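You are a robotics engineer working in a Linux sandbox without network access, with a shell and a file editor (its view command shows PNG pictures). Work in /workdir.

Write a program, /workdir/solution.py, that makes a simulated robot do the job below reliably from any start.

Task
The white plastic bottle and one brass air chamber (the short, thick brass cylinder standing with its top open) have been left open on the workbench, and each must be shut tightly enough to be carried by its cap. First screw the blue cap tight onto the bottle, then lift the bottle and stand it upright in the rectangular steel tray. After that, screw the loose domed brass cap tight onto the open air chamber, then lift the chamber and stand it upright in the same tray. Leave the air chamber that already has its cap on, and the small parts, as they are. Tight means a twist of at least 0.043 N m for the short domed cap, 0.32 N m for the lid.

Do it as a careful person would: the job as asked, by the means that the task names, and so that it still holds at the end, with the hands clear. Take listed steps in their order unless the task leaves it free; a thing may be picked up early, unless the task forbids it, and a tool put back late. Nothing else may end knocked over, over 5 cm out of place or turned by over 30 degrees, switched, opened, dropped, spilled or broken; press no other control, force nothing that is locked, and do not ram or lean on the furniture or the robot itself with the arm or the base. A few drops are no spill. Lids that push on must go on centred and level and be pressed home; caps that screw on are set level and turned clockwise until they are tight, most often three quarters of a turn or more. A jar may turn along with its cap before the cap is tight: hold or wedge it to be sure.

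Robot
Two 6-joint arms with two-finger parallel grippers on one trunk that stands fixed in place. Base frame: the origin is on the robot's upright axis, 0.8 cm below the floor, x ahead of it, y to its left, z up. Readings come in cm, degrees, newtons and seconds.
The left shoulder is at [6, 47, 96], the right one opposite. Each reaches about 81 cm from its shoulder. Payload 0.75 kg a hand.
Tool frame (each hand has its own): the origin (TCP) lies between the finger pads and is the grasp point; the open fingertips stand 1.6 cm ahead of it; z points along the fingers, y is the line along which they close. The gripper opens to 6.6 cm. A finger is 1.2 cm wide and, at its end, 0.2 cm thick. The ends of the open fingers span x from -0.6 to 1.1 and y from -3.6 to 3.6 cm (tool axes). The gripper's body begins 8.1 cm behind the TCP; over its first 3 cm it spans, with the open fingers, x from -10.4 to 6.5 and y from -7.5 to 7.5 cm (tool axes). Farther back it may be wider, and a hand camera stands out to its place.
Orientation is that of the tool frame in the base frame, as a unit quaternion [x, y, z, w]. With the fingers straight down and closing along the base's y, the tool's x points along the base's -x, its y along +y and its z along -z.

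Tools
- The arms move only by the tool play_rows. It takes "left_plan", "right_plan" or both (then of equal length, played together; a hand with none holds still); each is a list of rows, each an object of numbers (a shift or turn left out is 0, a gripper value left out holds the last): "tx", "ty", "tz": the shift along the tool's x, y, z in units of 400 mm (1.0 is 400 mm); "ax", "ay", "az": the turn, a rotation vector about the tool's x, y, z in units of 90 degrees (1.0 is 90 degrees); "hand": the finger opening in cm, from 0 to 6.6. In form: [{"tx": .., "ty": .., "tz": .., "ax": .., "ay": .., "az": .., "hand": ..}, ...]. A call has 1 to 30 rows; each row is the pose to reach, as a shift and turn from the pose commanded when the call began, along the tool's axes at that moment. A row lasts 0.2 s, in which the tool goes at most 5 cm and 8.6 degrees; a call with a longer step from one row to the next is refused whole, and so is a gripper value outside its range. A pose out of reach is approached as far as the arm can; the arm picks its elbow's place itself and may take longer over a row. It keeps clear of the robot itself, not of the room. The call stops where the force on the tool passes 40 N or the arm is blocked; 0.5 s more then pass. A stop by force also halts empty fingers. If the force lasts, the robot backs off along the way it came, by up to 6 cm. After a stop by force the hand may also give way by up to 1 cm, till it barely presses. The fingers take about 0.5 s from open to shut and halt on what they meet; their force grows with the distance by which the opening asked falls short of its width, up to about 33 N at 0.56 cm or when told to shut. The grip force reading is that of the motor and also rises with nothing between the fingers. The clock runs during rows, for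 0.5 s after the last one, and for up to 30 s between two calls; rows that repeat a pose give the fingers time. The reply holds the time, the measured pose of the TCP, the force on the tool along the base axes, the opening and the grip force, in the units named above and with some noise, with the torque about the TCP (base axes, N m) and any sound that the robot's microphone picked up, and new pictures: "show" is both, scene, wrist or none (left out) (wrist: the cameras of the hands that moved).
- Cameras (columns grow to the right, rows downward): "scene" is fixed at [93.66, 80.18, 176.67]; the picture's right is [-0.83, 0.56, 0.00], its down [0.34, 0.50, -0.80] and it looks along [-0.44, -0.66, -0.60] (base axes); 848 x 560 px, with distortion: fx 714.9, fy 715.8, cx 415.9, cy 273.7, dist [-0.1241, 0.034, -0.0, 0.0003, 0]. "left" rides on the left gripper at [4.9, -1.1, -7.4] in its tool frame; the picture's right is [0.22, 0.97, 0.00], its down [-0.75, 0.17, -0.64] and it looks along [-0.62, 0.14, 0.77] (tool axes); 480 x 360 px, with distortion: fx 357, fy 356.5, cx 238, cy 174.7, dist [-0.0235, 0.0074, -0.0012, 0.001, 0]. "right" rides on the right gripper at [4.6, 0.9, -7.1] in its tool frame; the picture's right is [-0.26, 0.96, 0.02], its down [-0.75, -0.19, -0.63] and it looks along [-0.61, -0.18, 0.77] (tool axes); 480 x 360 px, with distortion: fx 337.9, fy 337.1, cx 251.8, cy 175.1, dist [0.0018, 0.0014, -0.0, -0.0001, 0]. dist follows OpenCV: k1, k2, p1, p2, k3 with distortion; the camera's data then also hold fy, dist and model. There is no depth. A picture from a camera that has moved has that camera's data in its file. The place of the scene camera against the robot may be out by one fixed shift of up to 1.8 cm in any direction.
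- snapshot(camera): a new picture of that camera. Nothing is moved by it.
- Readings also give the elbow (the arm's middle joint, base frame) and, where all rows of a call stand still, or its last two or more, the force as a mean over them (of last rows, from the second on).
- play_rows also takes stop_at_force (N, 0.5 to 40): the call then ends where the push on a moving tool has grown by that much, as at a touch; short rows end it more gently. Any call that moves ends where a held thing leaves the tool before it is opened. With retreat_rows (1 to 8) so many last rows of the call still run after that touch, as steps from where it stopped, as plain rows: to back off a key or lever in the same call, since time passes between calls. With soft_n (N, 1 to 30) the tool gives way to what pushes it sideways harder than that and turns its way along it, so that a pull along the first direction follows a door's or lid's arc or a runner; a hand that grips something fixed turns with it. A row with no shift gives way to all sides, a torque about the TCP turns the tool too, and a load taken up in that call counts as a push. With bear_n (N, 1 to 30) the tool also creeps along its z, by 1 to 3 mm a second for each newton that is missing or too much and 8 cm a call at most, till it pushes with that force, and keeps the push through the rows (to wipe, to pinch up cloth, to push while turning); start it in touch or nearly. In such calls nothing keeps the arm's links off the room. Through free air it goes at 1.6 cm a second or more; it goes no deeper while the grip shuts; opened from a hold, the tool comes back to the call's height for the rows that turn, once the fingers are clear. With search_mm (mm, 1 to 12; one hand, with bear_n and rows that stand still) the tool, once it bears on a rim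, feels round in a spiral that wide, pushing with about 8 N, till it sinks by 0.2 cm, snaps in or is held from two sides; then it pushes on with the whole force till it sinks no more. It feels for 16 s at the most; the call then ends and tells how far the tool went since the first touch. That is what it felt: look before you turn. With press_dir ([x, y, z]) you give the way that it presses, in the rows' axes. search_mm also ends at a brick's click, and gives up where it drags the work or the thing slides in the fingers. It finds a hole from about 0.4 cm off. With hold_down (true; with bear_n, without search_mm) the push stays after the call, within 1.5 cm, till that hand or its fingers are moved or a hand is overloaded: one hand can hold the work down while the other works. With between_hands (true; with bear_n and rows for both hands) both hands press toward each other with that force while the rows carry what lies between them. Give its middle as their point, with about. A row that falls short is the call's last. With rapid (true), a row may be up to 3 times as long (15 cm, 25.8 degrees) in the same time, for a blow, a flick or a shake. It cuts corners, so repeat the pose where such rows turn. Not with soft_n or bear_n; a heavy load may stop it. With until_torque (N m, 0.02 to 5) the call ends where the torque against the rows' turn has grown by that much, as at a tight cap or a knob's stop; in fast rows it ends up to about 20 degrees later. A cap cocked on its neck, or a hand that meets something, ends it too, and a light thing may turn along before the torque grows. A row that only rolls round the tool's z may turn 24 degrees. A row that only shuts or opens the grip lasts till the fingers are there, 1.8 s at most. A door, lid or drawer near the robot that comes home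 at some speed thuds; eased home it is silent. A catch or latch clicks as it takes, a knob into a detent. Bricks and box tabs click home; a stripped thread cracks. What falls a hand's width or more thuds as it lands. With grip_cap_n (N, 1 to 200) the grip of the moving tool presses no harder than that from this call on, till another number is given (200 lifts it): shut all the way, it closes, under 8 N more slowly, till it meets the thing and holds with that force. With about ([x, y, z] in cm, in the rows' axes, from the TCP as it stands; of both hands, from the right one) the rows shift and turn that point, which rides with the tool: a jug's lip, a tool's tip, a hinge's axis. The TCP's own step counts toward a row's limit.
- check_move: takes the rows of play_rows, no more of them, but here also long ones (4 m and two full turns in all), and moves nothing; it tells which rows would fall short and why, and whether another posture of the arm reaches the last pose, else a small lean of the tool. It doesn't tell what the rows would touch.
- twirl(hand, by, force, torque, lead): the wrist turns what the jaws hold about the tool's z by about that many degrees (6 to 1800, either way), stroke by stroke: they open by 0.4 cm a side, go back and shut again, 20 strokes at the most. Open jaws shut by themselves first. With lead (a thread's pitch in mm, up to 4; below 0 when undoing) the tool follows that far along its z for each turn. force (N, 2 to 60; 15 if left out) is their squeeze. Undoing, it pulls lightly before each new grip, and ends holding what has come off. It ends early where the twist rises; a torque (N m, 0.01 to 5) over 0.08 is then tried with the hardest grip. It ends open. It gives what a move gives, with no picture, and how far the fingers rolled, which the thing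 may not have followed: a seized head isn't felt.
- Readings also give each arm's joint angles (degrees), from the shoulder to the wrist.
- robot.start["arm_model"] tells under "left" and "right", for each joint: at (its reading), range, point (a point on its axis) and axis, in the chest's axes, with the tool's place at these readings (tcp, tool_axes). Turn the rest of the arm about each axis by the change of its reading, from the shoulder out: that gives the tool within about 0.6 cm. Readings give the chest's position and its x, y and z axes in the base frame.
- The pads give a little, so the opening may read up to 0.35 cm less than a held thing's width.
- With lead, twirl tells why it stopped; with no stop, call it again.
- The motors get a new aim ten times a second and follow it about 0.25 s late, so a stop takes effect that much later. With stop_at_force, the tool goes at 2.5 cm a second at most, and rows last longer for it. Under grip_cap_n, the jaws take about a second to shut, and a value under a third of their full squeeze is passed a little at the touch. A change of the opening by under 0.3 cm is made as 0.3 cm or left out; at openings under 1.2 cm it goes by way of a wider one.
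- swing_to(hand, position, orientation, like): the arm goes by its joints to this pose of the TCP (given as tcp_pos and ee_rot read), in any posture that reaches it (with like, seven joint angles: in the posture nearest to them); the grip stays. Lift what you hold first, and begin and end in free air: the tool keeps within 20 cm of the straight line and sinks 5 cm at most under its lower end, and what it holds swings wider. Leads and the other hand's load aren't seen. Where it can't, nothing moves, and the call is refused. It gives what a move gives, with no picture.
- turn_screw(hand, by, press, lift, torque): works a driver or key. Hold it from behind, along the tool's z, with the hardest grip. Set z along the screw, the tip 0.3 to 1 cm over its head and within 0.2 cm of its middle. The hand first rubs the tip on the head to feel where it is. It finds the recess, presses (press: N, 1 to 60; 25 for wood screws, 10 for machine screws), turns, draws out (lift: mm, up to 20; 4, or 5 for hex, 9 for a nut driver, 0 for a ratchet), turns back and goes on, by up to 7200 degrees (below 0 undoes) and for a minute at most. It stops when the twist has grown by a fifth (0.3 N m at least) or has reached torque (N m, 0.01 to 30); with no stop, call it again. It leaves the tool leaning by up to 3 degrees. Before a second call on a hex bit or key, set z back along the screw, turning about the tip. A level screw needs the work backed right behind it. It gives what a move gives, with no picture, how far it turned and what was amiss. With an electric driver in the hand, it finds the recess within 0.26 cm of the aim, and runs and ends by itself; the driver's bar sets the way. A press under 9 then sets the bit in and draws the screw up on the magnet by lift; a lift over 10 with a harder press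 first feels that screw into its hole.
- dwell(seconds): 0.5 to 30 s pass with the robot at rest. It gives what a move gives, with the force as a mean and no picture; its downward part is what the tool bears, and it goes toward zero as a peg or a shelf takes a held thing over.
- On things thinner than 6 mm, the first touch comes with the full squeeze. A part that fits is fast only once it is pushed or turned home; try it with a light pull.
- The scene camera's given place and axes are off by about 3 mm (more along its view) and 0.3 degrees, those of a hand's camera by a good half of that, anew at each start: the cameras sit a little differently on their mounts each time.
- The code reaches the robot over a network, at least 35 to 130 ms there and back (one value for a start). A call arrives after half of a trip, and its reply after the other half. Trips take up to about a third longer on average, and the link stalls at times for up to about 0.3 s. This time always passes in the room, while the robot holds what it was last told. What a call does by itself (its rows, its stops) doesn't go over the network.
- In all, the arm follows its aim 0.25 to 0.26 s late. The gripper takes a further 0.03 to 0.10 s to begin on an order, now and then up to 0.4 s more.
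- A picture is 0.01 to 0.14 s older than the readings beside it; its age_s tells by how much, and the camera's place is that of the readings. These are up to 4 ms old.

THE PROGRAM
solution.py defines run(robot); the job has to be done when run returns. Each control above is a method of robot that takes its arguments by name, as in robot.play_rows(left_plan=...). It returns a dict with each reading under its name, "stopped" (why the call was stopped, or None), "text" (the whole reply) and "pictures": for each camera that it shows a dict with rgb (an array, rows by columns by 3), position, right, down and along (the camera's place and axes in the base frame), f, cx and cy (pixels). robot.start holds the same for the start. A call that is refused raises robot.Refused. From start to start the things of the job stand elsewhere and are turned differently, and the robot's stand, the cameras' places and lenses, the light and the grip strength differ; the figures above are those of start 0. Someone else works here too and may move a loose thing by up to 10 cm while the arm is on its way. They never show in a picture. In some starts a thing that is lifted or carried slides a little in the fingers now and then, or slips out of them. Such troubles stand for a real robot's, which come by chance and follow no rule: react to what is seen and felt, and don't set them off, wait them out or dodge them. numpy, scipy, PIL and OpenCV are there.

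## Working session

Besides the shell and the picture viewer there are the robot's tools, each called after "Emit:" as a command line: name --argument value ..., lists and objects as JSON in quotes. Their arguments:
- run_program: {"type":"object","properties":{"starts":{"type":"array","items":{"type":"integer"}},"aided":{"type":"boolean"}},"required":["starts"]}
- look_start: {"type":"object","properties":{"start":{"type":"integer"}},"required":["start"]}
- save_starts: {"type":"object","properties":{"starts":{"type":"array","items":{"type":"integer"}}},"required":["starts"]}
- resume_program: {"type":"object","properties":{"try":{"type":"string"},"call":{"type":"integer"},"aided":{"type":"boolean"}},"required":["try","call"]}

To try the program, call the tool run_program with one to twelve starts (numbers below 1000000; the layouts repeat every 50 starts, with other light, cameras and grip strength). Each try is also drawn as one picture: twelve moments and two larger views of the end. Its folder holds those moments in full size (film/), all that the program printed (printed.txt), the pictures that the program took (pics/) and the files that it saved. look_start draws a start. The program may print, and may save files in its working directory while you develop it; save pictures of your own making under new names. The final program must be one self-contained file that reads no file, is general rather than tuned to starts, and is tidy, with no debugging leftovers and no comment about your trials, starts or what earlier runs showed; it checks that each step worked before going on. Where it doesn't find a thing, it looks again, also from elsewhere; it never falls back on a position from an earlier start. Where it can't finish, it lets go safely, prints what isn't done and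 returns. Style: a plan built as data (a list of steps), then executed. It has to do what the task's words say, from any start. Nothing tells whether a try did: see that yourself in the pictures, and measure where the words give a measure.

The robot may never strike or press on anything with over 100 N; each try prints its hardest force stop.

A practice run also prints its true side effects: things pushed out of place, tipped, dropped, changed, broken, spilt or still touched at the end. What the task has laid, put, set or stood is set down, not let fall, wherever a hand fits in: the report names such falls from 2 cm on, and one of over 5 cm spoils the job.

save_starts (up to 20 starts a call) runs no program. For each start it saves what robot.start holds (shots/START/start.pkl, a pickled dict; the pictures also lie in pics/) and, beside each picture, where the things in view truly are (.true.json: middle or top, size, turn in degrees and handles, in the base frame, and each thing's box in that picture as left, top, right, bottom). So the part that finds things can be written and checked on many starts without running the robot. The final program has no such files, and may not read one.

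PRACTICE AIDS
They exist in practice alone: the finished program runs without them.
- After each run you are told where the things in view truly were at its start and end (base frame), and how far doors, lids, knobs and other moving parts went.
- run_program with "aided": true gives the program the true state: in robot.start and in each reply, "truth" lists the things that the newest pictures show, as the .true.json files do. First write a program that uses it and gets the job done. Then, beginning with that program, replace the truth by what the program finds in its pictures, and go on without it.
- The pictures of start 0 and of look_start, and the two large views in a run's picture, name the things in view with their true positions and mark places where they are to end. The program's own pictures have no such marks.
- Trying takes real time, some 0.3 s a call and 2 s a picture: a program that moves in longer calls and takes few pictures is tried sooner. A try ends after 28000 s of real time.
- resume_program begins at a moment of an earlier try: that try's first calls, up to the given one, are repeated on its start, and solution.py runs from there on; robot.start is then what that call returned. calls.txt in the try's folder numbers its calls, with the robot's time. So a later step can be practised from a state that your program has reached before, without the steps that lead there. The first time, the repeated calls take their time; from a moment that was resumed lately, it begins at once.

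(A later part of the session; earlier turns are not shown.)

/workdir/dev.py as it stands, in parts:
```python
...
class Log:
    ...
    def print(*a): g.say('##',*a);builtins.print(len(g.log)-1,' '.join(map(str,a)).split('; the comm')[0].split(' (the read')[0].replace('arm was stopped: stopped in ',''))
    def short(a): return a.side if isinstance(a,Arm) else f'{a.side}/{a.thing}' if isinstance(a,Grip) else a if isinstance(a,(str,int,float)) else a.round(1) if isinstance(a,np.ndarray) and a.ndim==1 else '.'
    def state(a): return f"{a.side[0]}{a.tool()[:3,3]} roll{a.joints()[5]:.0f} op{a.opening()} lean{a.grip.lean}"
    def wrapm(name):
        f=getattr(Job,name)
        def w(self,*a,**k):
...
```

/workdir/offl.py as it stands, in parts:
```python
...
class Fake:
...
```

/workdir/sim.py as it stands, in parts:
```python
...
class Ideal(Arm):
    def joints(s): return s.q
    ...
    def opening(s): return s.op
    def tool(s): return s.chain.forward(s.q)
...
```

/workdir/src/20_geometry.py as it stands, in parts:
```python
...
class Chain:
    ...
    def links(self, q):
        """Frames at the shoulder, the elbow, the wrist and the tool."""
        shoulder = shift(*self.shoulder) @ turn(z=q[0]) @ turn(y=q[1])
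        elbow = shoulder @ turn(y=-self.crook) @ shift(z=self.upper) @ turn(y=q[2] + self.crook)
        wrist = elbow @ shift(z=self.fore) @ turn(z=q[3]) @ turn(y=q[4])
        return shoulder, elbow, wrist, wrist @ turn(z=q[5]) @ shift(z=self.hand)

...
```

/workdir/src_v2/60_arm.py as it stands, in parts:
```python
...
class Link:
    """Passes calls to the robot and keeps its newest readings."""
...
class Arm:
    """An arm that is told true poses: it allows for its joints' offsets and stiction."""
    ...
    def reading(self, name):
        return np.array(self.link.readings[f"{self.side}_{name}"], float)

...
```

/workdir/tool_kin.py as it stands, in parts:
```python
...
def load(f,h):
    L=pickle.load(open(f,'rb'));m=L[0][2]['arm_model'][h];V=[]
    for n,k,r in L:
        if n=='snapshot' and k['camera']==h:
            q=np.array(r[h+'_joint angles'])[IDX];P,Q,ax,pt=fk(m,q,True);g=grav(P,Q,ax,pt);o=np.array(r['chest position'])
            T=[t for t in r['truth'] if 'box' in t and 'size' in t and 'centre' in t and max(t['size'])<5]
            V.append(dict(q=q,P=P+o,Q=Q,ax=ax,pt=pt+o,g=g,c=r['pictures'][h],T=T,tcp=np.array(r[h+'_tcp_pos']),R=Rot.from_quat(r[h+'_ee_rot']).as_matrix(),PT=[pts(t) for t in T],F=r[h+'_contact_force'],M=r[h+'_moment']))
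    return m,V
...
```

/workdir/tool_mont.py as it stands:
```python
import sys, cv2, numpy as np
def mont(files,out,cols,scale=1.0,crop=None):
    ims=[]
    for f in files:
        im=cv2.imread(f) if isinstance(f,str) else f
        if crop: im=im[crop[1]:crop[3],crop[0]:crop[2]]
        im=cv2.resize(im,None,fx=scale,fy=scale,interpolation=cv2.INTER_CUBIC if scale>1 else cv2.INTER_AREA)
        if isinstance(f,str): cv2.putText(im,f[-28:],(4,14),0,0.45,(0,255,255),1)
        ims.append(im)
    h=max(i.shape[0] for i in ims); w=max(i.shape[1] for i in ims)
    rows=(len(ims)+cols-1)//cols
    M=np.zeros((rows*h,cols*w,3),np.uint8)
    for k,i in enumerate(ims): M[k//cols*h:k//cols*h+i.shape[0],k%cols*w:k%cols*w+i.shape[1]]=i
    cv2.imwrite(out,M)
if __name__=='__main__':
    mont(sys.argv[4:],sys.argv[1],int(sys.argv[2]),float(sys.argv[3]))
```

```bash
cd /workdir && cat > t_tw2.py <<'E'
import pickle,glob,numpy as np,sys
what=sys.argv[1]
A,B=('air chamber','short domed cap') if what=='d' else ('bottle of cleaning concentrate','lid')
for f in sorted(glob.glob('runs/*/log.pkl')):
    if int(f[5:8])<int(sys.argv[2]): continue
    L=pickle.load(open(f,'rb'));out=[];y0=None
    for i,(n,k,r) in enumerate(L):
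        p=k.get('left_plan')
        if not p or 'bear_n' in k: continue
        T={t['name']:t for t in r.get('truth') or []}
        ro=r['right_opening']
        if not (2.7<ro<3.1 if what=='d' else 5.7<ro<6.4): continue
        rel=(T[A]['yaw']-T[B]['yaw']) if A in T and B in T else np.nan
        if 'until_torque' in k:
            y0=rel;out.append('|%s'%('S' if r['stopped'] else '-')+'%.0f'%(100*r['left_moment'][2]))
        elif len(p)==1 and p[0]['tx']==0 and p[0]['az']>0 and y0 is not None:
            out.append('%.0f/%.0f@%.0f'%(100*r['left_moment'][2],-100*r['right_moment'][2],(rel-y0+180)%360-180))
    if out: print(f[5:-8],*out)
E
python t_tw2.py d 25
```

```text
025_start11 |S-11 11/8@0 11/13@1 24/17@2
025_start13 |S-12 15/4@0 29/16@0 32/18@0
025_start15 |S-11 11/3@0 9/1@1 24/12@1 26/20@1
025_start16 |S-11 -3/2@0 17/11@0 13/10@1 12/14@2 15/13@3 23/16@4
025_start18 |S-10 13/8@0 16/10@0 10/6@1 21/14@2 32/29@1
025_start19 |S-10 14/10@0 10/3@1 11/3@1 8/14@2 13/6@3 10/10@4 27/27@4
026_start2 |S-12 12/1@0 12/-3@1 16/2@2 22/2@3 34/-4@3 34/-5@3 32/13@3
026_start21 |S-14 12/1@0 12/6@1 10/11@2 18/6@3 29/19@3
026_start24 |S-12 13/8@0 13/4@1 27/16@1 30/18@2
026_start25 |S-13 -1/-1@0 19/8@1 23/16@2
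026_start27 |S-12 9/1@0 12/13@1 13/3@1 30/21@2
026_start4 |S-9 5/5@0 26/18@0 25/17@0
027_start28 |S-11 12/7@0 11/10@0 12/12@1 10/11@2 33/22@3
027_start29 |S-18 11/13@0 10/14@1 12/12@2 18/9@2 22/12@2 25/13@1
027_start30 |S-11 16/6@0 10/10@1 10/5@2 25/22@2 23/22@2
027_start31 |S-11 11/2@0 12/10@1 13/10@2 13/2@3 25/20@3 29/22@3
027_start32 |S-10 7/4@0 12/16@1 11/12@2 19/20@2 17/18@2
027_start33 |S-13 4/4@0 3/-1@-1 7/9@0 12/8@-1 14/7@0 12/10@1 12/8@3 12/7@3 8/5@3 15/16@3 19/18@3
028_start3 |S-12 11/4@0 15/13@0 11/4@0 18/9@0 20/13@0 25/6@0
028_start34 |S-12 7/3@0 16/2@1
028_start55 |S-13 0/4@0 13/8@1 16/8@2 15/10@3 32/21@3
028_start58 |S-12 12/4@0 26/16@0 28/14@1
028_start59 |S-10 11/2@0 16/2@1 21/9@2 22/10@2 13/5@2 22/8@2 25/13@2
034_start120 |S-9 10/8@0 16/16@0 16/13@2 29/20@2
034_start56 |S-11 -4/-10@0 12/4@1 13/5@2 31/19@2
034_start62 |S-12 13/7@0 11/1@1 26/16@0 24/22@0
034_start68 |S-14 5/6@0 11/10@1 10/9@1 24/20@2 34/19@2
036_start12 |S-15 8/10@0 14/-3@1 16/-6@2 12/-7@3 11/-4@4 12/-7@5 27/2@5 9/-7@5 10/-6@5 11/-5@5 17/8@5 17/-12@5 17/-7@5 |S-3 -1/13@0 3/5@0 5/11@0 6/10@0 3/13@0 6/10@0 3/9@0 2/10@0 5/13@0 3/10@0 2/10@0 3/12@0 -1/14@0 |-3 |S-11 11/-5@0 10/-15@1 10/-18@2 14/-17@3 24/2@3 27/10@3 23/7@3
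036_start120 |S-12 13/7@0 13/5@1 13/5@2 15/7@3 12/7@4 20/7@4 14/12@4 20/13@5 23/25@5
036_start29 |S-14 1/10@0 11/11@0 10/11@1 14/13@2 18/16@2 20/15@2
036_start500012 |S-14 8/7@0 10/12@1 23/15@1 34/28@2
036_start68 |S-12 4/2@0 10/5@1 11/6@2 27/21@2
```

```bash
cd /workdir && cat > t_tw3.py <<'E'
import pickle,glob,numpy as np,sys
A,B='air chamber','short domed cap'
for f in sorted(glob.glob('runs/*/log.pkl')):
    if int(f[5:8])<26: continue
    L=pickle.load(open(f,'rb'));e=[];b=[];rel=None
    for i,(n,k,r) in enumerate(L):
        p=k.get('left_plan');T={t['name']:t for t in r.get('truth') or []}
        if p and abs(p[-1]['az'])>.5 and p[-1]['tx']==0:
            if r['left_opening']>4: e.append(r['left_moment'][2])
            elif r['left_opening']<2.8: b.append('%s%.0f(%s)'%(('S' if r['stopped'] else '')+('' if 'bear_n' in k else 'air'),100*r['left_moment'][2],'%.0f'%((T[A]['yaw']-T[B]['yaw']-rel+20)%360-20) if A in T and B in T and rel is not None else '?'))
        if A in T and B in T: rel=T[A]['yaw']-T[B]['yaw']
    if e: print(f[5:-8],'empty %.0f+-%.0f'%(100*np.mean(e),100*np.std(e)),*b)
E
python t_tw3.py; python t_tw2.py l 27
```

```text
026_start2 empty 1+-3 -2(290) 0(278) 4(273) -3(275) -3(270) 2(291) Sair-12(121)
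026_start21 empty -3+-3 5(297) 7(285) 3(282) 1(281) 3(273) 3(294) Sair-14(83)
026_start24 empty -2+-5 -3(287) -7(282) 0(267) 2(283) -5(283) -5(281) Sair-12(115)
026_start25 empty -1+-2 6(297) 2(287) 5(265) 8(289) 2(271) 4(283) Sair-13(107)
026_start27 empty -1+-2 2(293) 4(264) 3(278) 6(270) 5(274) -4(287) Sair-12(132)
026_start4 empty -1+-2 3(296) 3(282) 12(283) 0(269) 1(293) 8(291) Sair-9(85)
027_start28 empty -2+-2 4(298) 10(273) 5(283) 6(294) 3(276) 6(282) Sair-11(90)
027_start29 empty -1+-3 -3(298) 3(270) 4(276) -2(287) 4(284) -6(280) Sair-18(101)
027_start30 empty 0+-4 2(290) 6(295) -2(293) 6(260) -3(262) -2(279) Sair-11(118)
027_start31 empty -2+-1 3(293) 3(274) 0(288) 5(279) 3(276) 5(286) Sair-11(98)
027_start32 empty -2+-2 6(298) -2(299) 2(275) 5(268) 7(298) 1(274) Sair-10(85)
027_start33 empty -0+-3 0(288) 5(264) 2(289) -3(285) 2(298) 3(258) Sair-13(115)
028_start3 empty -3+-1 5(298) -1(276) -4(280) -2(279) 0(269) 2(270) Sair-12(129)
028_start34 empty -0+-1 4(287) 4(269) 2(290) 5(293) 2(288) 9(296) Sair-12(77)
028_start55 empty -2+-1 9(296) 6(285) 9(275) 4(272) 8(286) 0(262) Sair-13(118)
028_start58 empty -4+-2 4(277) 6(270) 1(275) 4(269) 6(274) 0(277) Sair-12(157)
028_start59 empty -1+-2 3(289) 7(275) -1(285) 5(283) 0(279) 2(285) Sair-10(102)
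034_start120 empty -2+-2 4(288) 6(274) 3(264) 6(290) 4(279) 0(278) Sair-9(125)
034_start56 empty -3+-2 3(290) 2(291) 3(265) -1(267) 0(285) 5(275) Sair-11(121)
034_start62 empty -1+-2 1(303) 1(279) 7(301) 0(286) 1(279) 4(268) Sair-12(83)
034_start68 empty -0+-2 4(286) 4(287) 3(292) 0(259) 0(262) 2(297) Sair-14(115)
036_start12 empty -2+-2 4(297) 9(266) 1(281) 1(289) 3(294) -1(294) Sair-15(73) Sair-3(-8) air3(0) Sair-11(4)
036_start120 empty -3+-2 4(292) 2(280) 1(279) 5(296) 2(277) 7(284) Sair-12(85)
036_start176 empty -4+-0
036_start29 empty -1+-3 -2(290) -1(282) -1(278) 6(278) 3(263) 1(279) Sair-14(131)
036_start500012 empty -2+-1 3(291) 8(297) -1(276) 3(285) 2(270) 3(262) Sair-14(118)
036_start68 empty -1+-3 0(296) -1(267) 5(296) 2(273) 8(281) 1(275) Sair-12(108)
027_start28 |S-53 12/6@0 64/56@1 72/63@2
027_start29 |S-62 -11/-13@1 53/47@1 65/56@4
027_start30 |S-53 16/6@0 50/43@1 61/46@4
027_start31 |S-57 13/6@0 56/46@1 66/57@4
027_start32 |S-67 -2/-7@1 60/51@1 68/55@2
027_start33 |S-50 11/8@0 46/40@1 44/33@1 52/45@2 52/41@3 62/53@5
028_start3 |S-57 8/5@1 59/45@2 71/50@4
028_start34 |S-55 19/7@1 68/53@2 68/55@5
028_start55 |S-68 -1/-2@0 59/46@1 66/55@1
028_start58 |S-54 -2/-8@0 54/44@1 47/39@1 51/36@1 57/44@2 59/61@3
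028_start59 |S-59 8/-1@0 60/48@1 69/57@2
034_start120 |S-58 1/-4@0 52/45@1 53/47@1
034_start56 |S-58 0/-5@1 72/52@1 67/55@4
034_start62 |S-65 -16/-14@0 53/43@0 66/53@1
034_start68 |S-55 0/3@1 58/52@1 69/62@2
036_start12 |S-64 4/-4@1 58/46@1 69/56@2
036_start120 |S-50 7/10@0 54/42@1 55/41@1
036_start176 |S-62 6/27@0 63/51@1 66/62@2
036_start29 |S-53 16/6@1 56/43@2 60/47@2
036_start500012 |S-58 5/-3@1 66/54@1 99/83@2
036_start68 |S-34 23/17@-1 42/29@2 47/31@4 51/37@6 57/47@8
```

```bash
cd /workdir && cat > t_q.py <<'E'
import sys,pickle,numpy as np
from offl import *
run=sys.argv[1];side=sys.argv[2]
L=pickle.load(open(f'runs/{run}/log.pkl','rb'));S=pickle.load(open(f'runs/{run}/state.pkl','rb'))
link=Link(Fake(L[0][2]));arms={h:Arm(link,h) for h in('left','right')}
for x,v in zip(arms.values(),S[3]): x.offsets,x.sag,x.mount_error,x.mount=v
R=[tuple(map(int,a.split('-'))) for a in sys.argv[3:]];x=arms[side]
for i,(n,k,r) in enumerate(L):
    link.readings.update(r)
    if not any(a<=i<=b for a,b in R) or n=='snapshot': continue
    q=x.joints();d=x.chain.upper+x.chain.fore-np.linalg.norm(x.chain.links(q)[2][:3,3]-x.chain.shoulder)
    print(i,n[:4],*[f'{q_[0]}{len(v)}' for q_,v in k.items() if q_.endswith('plan')],x.tool()[:3,3],q.round(1),'def%.1f'%d,'op',x.opening(),x.reading('contact_force').round(),'STOP' if r.get('stopped') else '',*[(t['centre'],t['tilt']) for t in r.get('truth') or [] if t['name'].startswith('bottle of')])
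E
python t_q.py 036_start176 right 60-75 139-146 169-177 249-260 320-326 507-514 | cut -c1-200
```

```text
60 play r6 [46.94  9.5  98.47] [ 55.9  40.1  79.7  -6.6 -23.5  -1.1] def10.5 op 6.59 [-11. -19.   1.]  ([46.8, 9.0, 96.9], 0)
61 play r1 [46.91  9.54 98.43] [ 55.9  40.1  79.6  -6.5 -23.3  -1.1] def10.5 op 6.59 [ -9. -17.   1.]  ([46.8, 9.0, 96.9], 0)
62 play r1 [47.01  9.6  98.68] [ 55.8  40.2  79.3  -7.2 -23.2  -0.5] def10.4 op 6.59 [-12. -17.   2.]  ([46.8, 9.0, 96.9], 0)
63 play r2 [47.11  9.61 98.76] [ 55.7  40.2  79.1  -7.2 -23.1  -0.3] def10.3 op 6.03 [ -7. -13.   4.]  ([46.9, 9.0, 96.9], 1)
64 play r5 [47.17  9.59 99.19] [ 55.7  39.3  78.5  -7.1 -19.8  -0.2] def10.1 op 6.03 [ -2.  -1. -12.]  ([46.9, 8.9, 97.3], 1)
65 play r1 [ 47.1    9.58 101.62] [ 55.7  37.7  78.3  -7.3 -21.   -0.3] def10.1 op 6.17 [-0. -0. -8.]  ([47.2, 9.6, 96.9], 0)
66 play r1 [ 46.83   9.63 103.77] [ 55.9  36.2  78.1  -7.3 -21.2  -0.1] def10.0 op 2.71 [1. 1. 1.] STOP ([47.1, 9.6, 96.9], 0)
67 play r6 [ 48.71  14.39 103.85] [ 56.9  46.5  58.5  -7.9 -11.4   0.2] def5.1 op 2.71 [-13. -22.   4.]  ([49.0, 14.1, 96.9], 2)
68 play r1 [ 48.67  14.41 103.87] [ 57.1  46.5  58.5  -4.4 -11.7  -3.3] def5.1 op 2.71 [13. 16. 18.]  ([49.0, 14.2, 96.9], 2)
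69 play r1 [ 48.56  14.43 103.86] [ 57.2  46.4  58.8  -4.6 -12.1  -3.1] def5.1 op 2.71 [10. 15. 21.]  ([48.9, 14.2, 96.9], 2)
70 play r1 [ 48.54  14.43 103.86] [ 57.1  46.4  58.8  -6.5 -11.9  -1. ] def5.1 op 2.71 [12. 19. 28.]  ([48.9, 14.2, 96.9], 2)
71 play r1 [ 48.65  14.33 103.87] [ 57.   46.3  58.9  -6.4 -11.8  -0.8] def5.2 op 2.71 [ 9.  9. 33.]  ([49.0, 14.1, 96.9], 1)
72 play r1 [ 48.68  14.29 103.81] [ 57.   46.3  59.   -6.  -12.   -1.3] def5.2 op 2.71 [-1. -2. -1.] STOP ([49.0, 14.1, 96.9], 1)
73 play r2 [ 48.69  14.28 103.81] [ 57.   46.3  59.   -5.9 -12.   -1.3] def5.2 op 6.59 [-0. -2. -1.]  ([48.9, 13.9, 96.9], 0)
74 play r9 [ 48.64  14.3  108.23] [56.9 43.9 55.1 -8.  -5.9  0.5] def4.4 op 6.59 [ 2.  4. -8.]  ([48.9, 13.9, 96.9], 0)
75 play r9 [ 45.33   9.52 108.62] [ 57.1  30.8  77.9  -5.  -16.   -2.2] def10.0 op 6.59 [12. 22. -2.]  ([48.9, 13.9, 96.9], 0)
139 play r2 [49.06 14.59 98.57] [ 56.7  50.7  59.   -7.7 -13.4   0.3] def5.2 op 6.11 [-3. -3.  3.]  ([49.1, 14.2, 96.9], 0)
140 play r5 [48.98 14.83 98.81] [57.  50.6 57.4 -6.6 -9.8 -0.7] def4.9 op 6.11 [  6.   6. -11.]  ([49.0, 14.4, 97.1], 1)
141 play r1 [ 49.04  14.75 100.41] [56.9 49.4 57.3 -7.3 -9.9  0.1] def4.8 op 6.11 [ -1.   1. -12.]  ([49.0, 14.4, 98.8], 0)
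142 play r1 [ 49.17  14.66 100.83] [ 56.7  49.3  57.3  -7.6 -10.3   0. ] def4.8 op 6.11 [  4.   6. -10.]  ([49.2, 14.3, 99.2], 1)
143 play r11 [ 42.86   5.12 101.48] [ 56.7  27.6  96.9  -5.6 -29.4  -2. ] def16.2 op 6.05 [11. 20. -9.]  ([42.7, 4.6, 99.7], 3)
144 play r11 [ 48.48  -4.84 100.94] [ 46.4  22.  107.3  -7.4 -33.1   0.4] def20.1 op 6.03 [13. 15. -9.]  ([48.3, -5.4, 98.6], 3)
145 play r6 [48.55 -5.02 99.55] [ 46.2  23.7 108.2  -7.4 -36.4   0.4] def20.4 op 6.03 [2. 2. 4.]  ([48.4, -5.6, 97.2], 4)
146 play r5 [48.6  -5.02 99.34] [ 46.2  24.5 108.3  -7.3 -38.2   0.3] def20.5 op 6.03 [2. 4. 8.]  ([48.4, -5.6, 97.0], 4)
169 play l17 [48.62 -5.05 99.32] [ 46.2  24.5 108.3  -7.3 -38.3   0.5] def20.5 op 6.05 [2. 3. 7.]  ([48.4, -5.6, 97.0], 4)
170 play r4 [48.6  -5.17 99.99] [ 46.1  23.  108.1  -7.5 -35.3   0.7] def20.4 op 6.05 [ -2.  -0. -14.]  ([48.4, -5.7, 97.7], 2)
171 play r1 [ 48.83  -5.04 100.87] [ 46.1  23.  107.5  -7.1 -36.4   0.4] def20.2 op 6.05 [ -0.  -1. -12.]  ([48.7, -5.6, 98.6], 4)
172 play r1 [ 48.83  -4.93 101.18] [ 46.1  23.  107.3  -7.4 -37.    0.4] def20.1 op 6.05 [ -0.  -0. -11.]  ([48.7, -5.4, 98.9], 5)
173 play r30 [ 44.11  17.41 101.79] [ 66.7  50.2  54.1  60.4 -21.8 -64.7] def4.2 op 6.05 [-12. -24.   2.]  ([44.0, 16.6, 98.6], 5)
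174 play r2 [ 43.95  18.31 101.8 ] [ 66.9  51.9  50.8  63.1 -20.5 -67.5] def3.6 op 6.05 [-12. -22.   1.]  ([43.8, 17.5, 98.6], 5)
175 play r1 [ 43.86  18.43 101.48] [ 66.9  52.   50.8  63.1 -20.  -67.4] def3.6 op 6.05 [-2. -0.  3.]  ([43.7, 17.6, 98.3], 5)
176 play r6 [ 44.01  18.44 100.25] [ 66.9  53.3  51.   58.6 -21.2 -62.4] def3.6 op 6.05 [ 5. 10.  4.]  ([43.9, 17.7, 97.0], 5)
177 play r5 [ 44.06  18.41 100.23] [ 66.8  53.4  51.3  56.  -21.5 -59.6] def3.7 op 6.05 [0. 3. 6.]  ([43.9, 17.7, 97.0], 5)
249 play r1 [44.64 18.97 98.76] [ 61.4  54.1  52.3  -7.8 -10.3   0.3] def3.9 op 6.59 [2. 7. 6.]  ([44.6, 18.4, 96.9], 0)
250 play r1 [44.74 18.94 98.59] [ 61.4  54.2  52.3  -5.9 -10.3  -1.3] def3.9 op 6.59 [2. 1. 5.]  ([44.6, 18.4, 96.9], 0)
251 play r2 [44.69 18.97 98.55] [ 61.5  54.2  52.3  -5.  -10.3  -2.6] def3.9 op 6.07 [-1. -2.  5.]  ([44.6, 18.4, 96.9], 0)
252 play r5 [44.91 18.8  98.55] [61.2 53.8 51.8 -5.9 -7.6 -1.6] def3.8 op 6.05 [  8.  12. -10.]  ([44.8, 18.2, 96.9], 1)
253 play r1 [44.83 19.09 99.41] [61.3 53.9 50.7 -6.7 -7.6 -0.5] def3.6 op 6.05 [  2.   3. -13.]  ([44.8, 18.5, 97.8], 1)
254 play r1 [44.64 19.2  99.5 ] [61.5 53.9 50.6 -7.1 -7.6 -0.4] def3.5 op 6.05 [  9.  22. -15.]  ([44.6, 18.6, 97.8], 1)
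255 play r1 [44.7  19.18 99.42] [61.5 53.9 50.6 -5.9 -7.5 -1.7] def3.5 op 6.05 [ 10.  24. -20.]  ([44.6, 18.6, 97.8], 0)
256 play r1 [44.82 19.09 99.52] [61.5 53.8 50.6 -4.3 -7.4 -3.3] def3.5 op 6.05 [-3. -4.  0.] STOP ([44.8, 18.5, 97.8], 0)
257 play r6 [45.59 18.11 98.55] [60.6 53.2 53.1 -5.1 -8.3 -2.5] def4.0 op 6.05 [-13. -29.  -1.] STOP ([45.5, 17.5, 96.9], 0)
258 play r2 [45.58 18.15 98.67] [60.6 53.2 52.9 -3.4 -8.3 -4.4] def4.0 op 6.59 [-10. -21.  -0.]  ([45.4, 17.5, 96.9], 0)
259 play r9 [ 45.35  18.56 102.87] [ 60.7  51.1  49.1 -12.1  -3.    4.5] def3.3 op 6.59 [ 1. -3. -7.]  ([45.4, 17.5, 96.9], 0)
260 play r9 [ 42.51  13.04 103.62] [ 60.4  36.2  75.5  -7.1 -14.8  -0.3] def9.3 op 6.59 [12. 23. -3.]  ([45.4, 17.5, 96.9], 0)
320 play r2 [45.59 18.15 98.5 ] [ 60.6  53.5  53.4  -5.2 -10.3  -2.2] def4.1 op 6.15 [-12. -25.   3.]  ([45.7, 17.7, 96.9], 0)
321 play r5 [45.54 18.32 98.59] [60.6 53.5 52.1 -6.1 -7.3 -1.4] def3.8 op 6.15 [  2.   6. -12.]  ([45.6, 17.9, 97.0], 2)
322 play r1 [45.68 18.24 98.71] [60.6 53.4 52.1 -4.  -7.3 -3.3] def3.8 op 6.15 [  9.  18. -16.]  ([45.7, 17.8, 97.1], 1)
323 play r1 [45.65 18.26 98.82] [60.6 53.3 52.1 -4.  -7.4 -3.3] def3.8 op 6.15 [1. 1. 0.] STOP ([45.8, 17.8, 97.2], 1)
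324 play r2 [45.64 18.27 98.82] [60.6 53.3 52.1 -4.  -7.4 -3.2] def3.8 op 6.59 [0. 2. 1.]  ([45.6, 17.7, 96.9], 0)
325 play r9 [ 45.57  18.23 103.08] [60.6 50.5 49.7 -4.7 -2.8 -2.4] def3.4 op 6.59 [ 4.  8. -8.]  ([45.6, 17.7, 96.9], 0)
326 play r8 [ 42.52  13.28 103.88] [ 60.6  36.3  74.3  -6.  -13.1  -1.2] def8.9 op 6.59 [11. 24. -3.]  ([45.6, 17.7, 96.9], 0)
507 play l28 [44.65 18.41 98.77] [ 66.3  55.1  50.5  55.4 -21.2 -59.7] def3.5 op 5.92 [ 3.  6. -0.]  ([44.2, 17.2, 96.9], 1)
508 play r5 [44.72 18.43 98.73] [ 66.2  55.   49.6  61.6 -19.9 -66.3] def3.4 op 5.92 [ 10.  20. -20.]  ([44.2, 17.2, 96.9], 2)
509 play r1 [44.52 18.78 99.78] [ 66.6  55.1  47.9  64.2 -20.1 -69.1] def3.1 op 5.92 [  9.  17. -21.]  ([44.0, 17.6, 98.0], 1)
510 play r1 [44.6  18.7  99.97] [ 66.5  55.   47.9  63.5 -20.3 -68. ] def3.1 op 5.92 [ 2.  5. -1.] STOP ([44.1, 17.5, 98.1], 1)
511 play r27 [46.06 17.45 98.82] [ 62.9  53.7  54.2  32.  -17.5 -37.5] def4.2 op 5.92 [ 1. -2.  3.] STOP ([45.6, 16.3, 96.9], 2)
512 play r2 [46.02 17.47 98.82] [ 63.   53.7  54.2  32.1 -17.6 -37.5] def4.2 op 6.59 [-0.  0.  0.]  ([45.9, 16.4, 96.9], 0)
513 play r10 [ 45.99  17.54 103.19] [ 63.   50.6  51.7  44.  -13.9 -49.9] def3.7 op 6.59 [-2.  0. -8.]  ([45.9, 16.4, 96.9], 0)
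514 play r9 [ 42.04  12.89 103.47] [ 64.2  37.2  76.8  23.9 -23.5 -28.6] def9.7 op 6.59 [12. 22. -4.]  ([45.9, 16.4, 96.9], 0)
```

```bash
cd /workdir && cat > t_def.py <<'E'
import sys,pickle,numpy as np
from offl import *
for f in sorted(glob.glob('runs/*/log.pkl')):
    if int(f[5:8])<25: continue
    L=pickle.load(open(f,'rb'))
    link=Link(Fake(L[0][2]));x=Arm(link,'right');y=Arm(link,'left');out=[];o2=[];tilt=0
    for i,(n,k,r) in enumerate(L):
        link.readings.update(r)
        tilt=max([tilt]+[t['tilt'] for t in r.get('truth') or [] if t['name'].startswith('bottle of')])
        for a,o in((x,out),(y,o2)):
            if f'{a.side}_plan' in k:
                q=a.joints();d=a.chain.upper+a.chain.fore-np.linalg.norm(a.chain.links(q)[2][:3,3]-a.chain.shoulder)
                o.append((np.linalg.norm(a.reading('contact_force')),d,i,a.opening()))
    b=[o for o in out if 5.5<o[3]<6.4]
    if b: print(f[5:-8],'bottle: min def %.1f'%min(o[1] for o in b),'maxF %.0f def %.1f call %d op%.1f'%max(b),'tilt',tilt,'| R %.0f def %.1f call %d op%.1f'%max(out),'| L %.0f def %.1f call %d op%.1f'%max(o2))
E
python t_def.py
```

```text
025_start11 bottle: min def 15.4 maxF 21 def 34.7 call 136 op6.0 tilt 2 | R 24 def 6.2 call 259 op5.4 | L 27 def 4.4 call 96 op5.6
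025_start13 bottle: min def 12.0 maxF 22 def 17.2 call 64 op6.0 tilt 2 | R 26 def 8.8 call 256 op3.0 | L 25 def 5.7 call 221 op2.6
025_start15 bottle: min def 21.1 maxF 21 def 25.9 call 106 op5.9 tilt 1 | R 27 def 9.6 call 241 op2.9 | L 27 def 7.8 call 86 op3.0
025_start16 bottle: min def 11.6 maxF 21 def 11.8 call 88 op5.9 tilt 4 | R 24 def 5.9 call 286 op5.4 | L 29 def 7.3 call 117 op3.0
025_start18 bottle: min def 11.5 maxF 20 def 11.6 call 84 op6.0 tilt 2 | R 23 def 6.2 call 292 op5.4 | L 28 def 2.4 call 94 op5.6
025_start19 bottle: min def 13.5 maxF 19 def 27.7 call 134 op6.0 tilt 2 | R 21 def 6.9 call 277 op5.4 | L 28 def 7.1 call 117 op3.0
026_start2 bottle: min def 9.9 maxF 24 def 15.2 call 63 op6.0 tilt 2 | R 29 def 4.4 call 264 op5.3 | L 24 def 4.5 call 126 op5.6
026_start21 bottle: min def 15.3 maxF 20 def 26.0 call 130 op5.8 tilt 2 | R 23 def 6.2 call 265 op5.4 | L 27 def 3.6 call 126 op5.6
026_start24 bottle: min def 13.4 maxF 21 def 18.3 call 64 op5.9 tilt 3 | R 24 def 6.3 call 260 op5.4 | L 29 def 4.4 call 95 op5.6
026_start25 bottle: min def 13.4 maxF 17 def 30.7 call 135 op6.0 tilt 1 | R 23 def 5.8 call 280 op5.3 | L 29 def 3.9 call 247 op5.1
026_start27 bottle: min def 11.4 maxF 24 def 15.6 call 65 op6.0 tilt 2 | R 26 def 6.1 call 340 op5.4 | L 30 def 2.8 call 162 op5.6
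026_start4 bottle: min def 14.0 maxF 20 def 14.2 call 94 op6.0 tilt 1 | R 24 def 5.8 call 273 op5.4 | L 32 def 2.4 call 103 op5.6
027_start28 bottle: min def 9.5 maxF 25 def 9.7 call 91 op5.9 tilt 3 | R 27 def 6.6 call 301 op5.4 | L 28 def 3.2 call 98 op5.6
027_start29 bottle: min def 13.2 maxF 21 def 13.3 call 92 op5.9 tilt 2 | R 23 def 6.2 call 321 op5.4 | L 30 def 3.8 call 134 op5.6
027_start30 bottle: min def 19.6 maxF 20 def 26.6 call 68 op6.0 tilt 2 | R 25 def 5.6 call 319 op3.0 | L 23 def 4.8 call 96 op5.6
027_start31 bottle: min def 15.3 maxF 21 def 19.0 call 65 op6.0 tilt 2 | R 22 def 6.2 call 347 op5.4 | L 30 def 3.0 call 309 op2.5
027_start32 bottle: min def 9.9 maxF 21 def 10.0 call 87 op6.0 tilt 2 | R 25 def 5.8 call 267 op5.4 | L 27 def 5.4 call 77 op3.0
027_start33 bottle: min def 9.3 maxF 25 def 9.4 call 93 op5.9 tilt 2 | R 26 def 5.9 call 297 op5.4 | L 33 def 3.0 call 100 op5.6
028_start3 bottle: min def 15.5 maxF 20 def 15.6 call 81 op6.0 tilt 2 | R 25 def 6.5 call 261 op5.4 | L 32 def 2.5 call 99 op3.0
028_start34 bottle: min def 9.4 maxF 22 def 9.5 call 82 op6.0 tilt 2 | R 25 def 5.6 call 272 op5.4 | L 28 def 5.0 call 101 op3.0
028_start55 bottle: min def 17.3 maxF 20 def 25.2 call 147 op6.0 tilt 2 | R 22 def 7.2 call 326 op5.4 | L 25 def 3.9 call 143 op5.6
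028_start58 bottle: min def 15.6 maxF 17 def 15.9 call 83 op6.0 tilt 1 | R 19 def 6.0 call 258 op5.3 | L 32 def 2.4 call 92 op5.6
028_start59 bottle: min def 13.4 maxF 19 def 25.6 call 133 op6.2 tilt 1 | R 21 def 12.3 call 281 op2.9 | L 29 def 7.5 call 117 op3.0Traceback (most recent call last):
  File "/workdir/t_def.py", line 15, in <module>
    if b: print(f[5:-8],'bottle: min def %.1f'%min(o[1] for o in b),'maxF %.0f def %.1f call %d op%.1f'%max(b),'tilt',tilt,'| R %.0f def %.1f call %d op%.1f'%max(out),'| L %.0f def %.1f call %d op%.1f'%max(o2))
                                                                                                                                                                                                          ~~~^^^^
ValueError: max() iterable argument is empty
```

```bash
cd /workdir && sed -i 's/if b: print/if b and o2: print/; s/<25: continue/<int(sys.argv[1]): continue/' t_def.py && python t_def.py 29
```

```text
034_start120 bottle: min def 15.1 maxF 23 def 15.2 call 84 op5.9 tilt 2 | R 24 def 7.2 call 419 op5.4 | L 31 def 3.3 call 381 op2.5
034_start56 bottle: min def 8.0 maxF 21 def 8.1 call 84 op6.1 tilt 2 | R 24 def 3.6 call 293 op6.6 | L 26 def 2.9 call 105 op3.0
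034_start62 bottle: min def 8.7 maxF 22 def 9.4 call 67 op6.1 tilt 1 | R 22 def 6.4 call 345 op5.4 | L 26 def 3.4 call 169 op5.6
034_start68 bottle: min def 5.8 maxF 27 def 9.7 call 197 op6.0 tilt 2 | R 27 def 9.7 call 197 op6.0 | L 28 def 1.8 call 229 op5.6
035_start120 bottle: min def 15.2 maxF 23 def 15.3 call 88 op6.0 tilt 1 | R 23 def 15.3 call 88 op6.0 | L 30 def 2.5 call 107 op3.0
035_start15 bottle: min def 21.2 maxF 14 def 21.2 call 62 op6.0 tilt 3 | R 18 def 21.3 call 60 op6.6 | L 30 def 7.5 call 277 op3.0
035_start16 bottle: min def 11.5 maxF 22 def 11.5 call 85 op6.0 tilt 2 | R 22 def 11.5 call 85 op6.0 | L 28 def 7.5 call 231 op3.0
035_start24 bottle: min def 13.2 maxF 23 def 18.3 call 64 op5.9 tilt 2 | R 23 def 18.3 call 64 op5.9 | L 31 def 7.5 call 167 op3.0
035_start29 bottle: min def 13.4 maxF 20 def 13.4 call 91 op6.0 tilt 1 | R 20 def 13.4 call 91 op6.0 | L 32 def 7.1 call 172 op3.0
036_start12 bottle: min def 15.2 maxF 19 def 24.7 call 144 op6.0 tilt 1 | R 19 def 24.7 call 144 op6.0 | L 27 def 4.6 call 484 op5.1
036_start120 bottle: min def 15.3 maxF 23 def 15.5 call 100 op6.0 tilt 2 | R 24 def 8.4 call 376 op5.5 | L 31 def 2.6 call 108 op5.6
036_start176 bottle: min def 3.0 maxF 36 def 5.2 call 395 op6.0 tilt 5 | R 36 def 5.1 call 70 op2.7 | L 31 def 2.9 call 457 op3.0
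036_start29 bottle: min def 13.2 maxF 21 def 13.3 call 89 op6.1 tilt 2 | R 24 def 6.3 call 290 op5.4 | L 30 def 5.7 call 170 op5.4
036_start500012 bottle: min def 10.7 maxF 20 def 10.7 call 94 op6.0 tilt 2 | R 22 def 7.1 call 318 op5.4 | L 26 def 2.9 call 102 op5.6
036_start68 bottle: min def 7.8 maxF 23 def 7.9 call 87 op6.0 tilt 1 | R 24 def 5.6 call 298 op5.4 | L 29 def 2.0 call 92 op5.5
```

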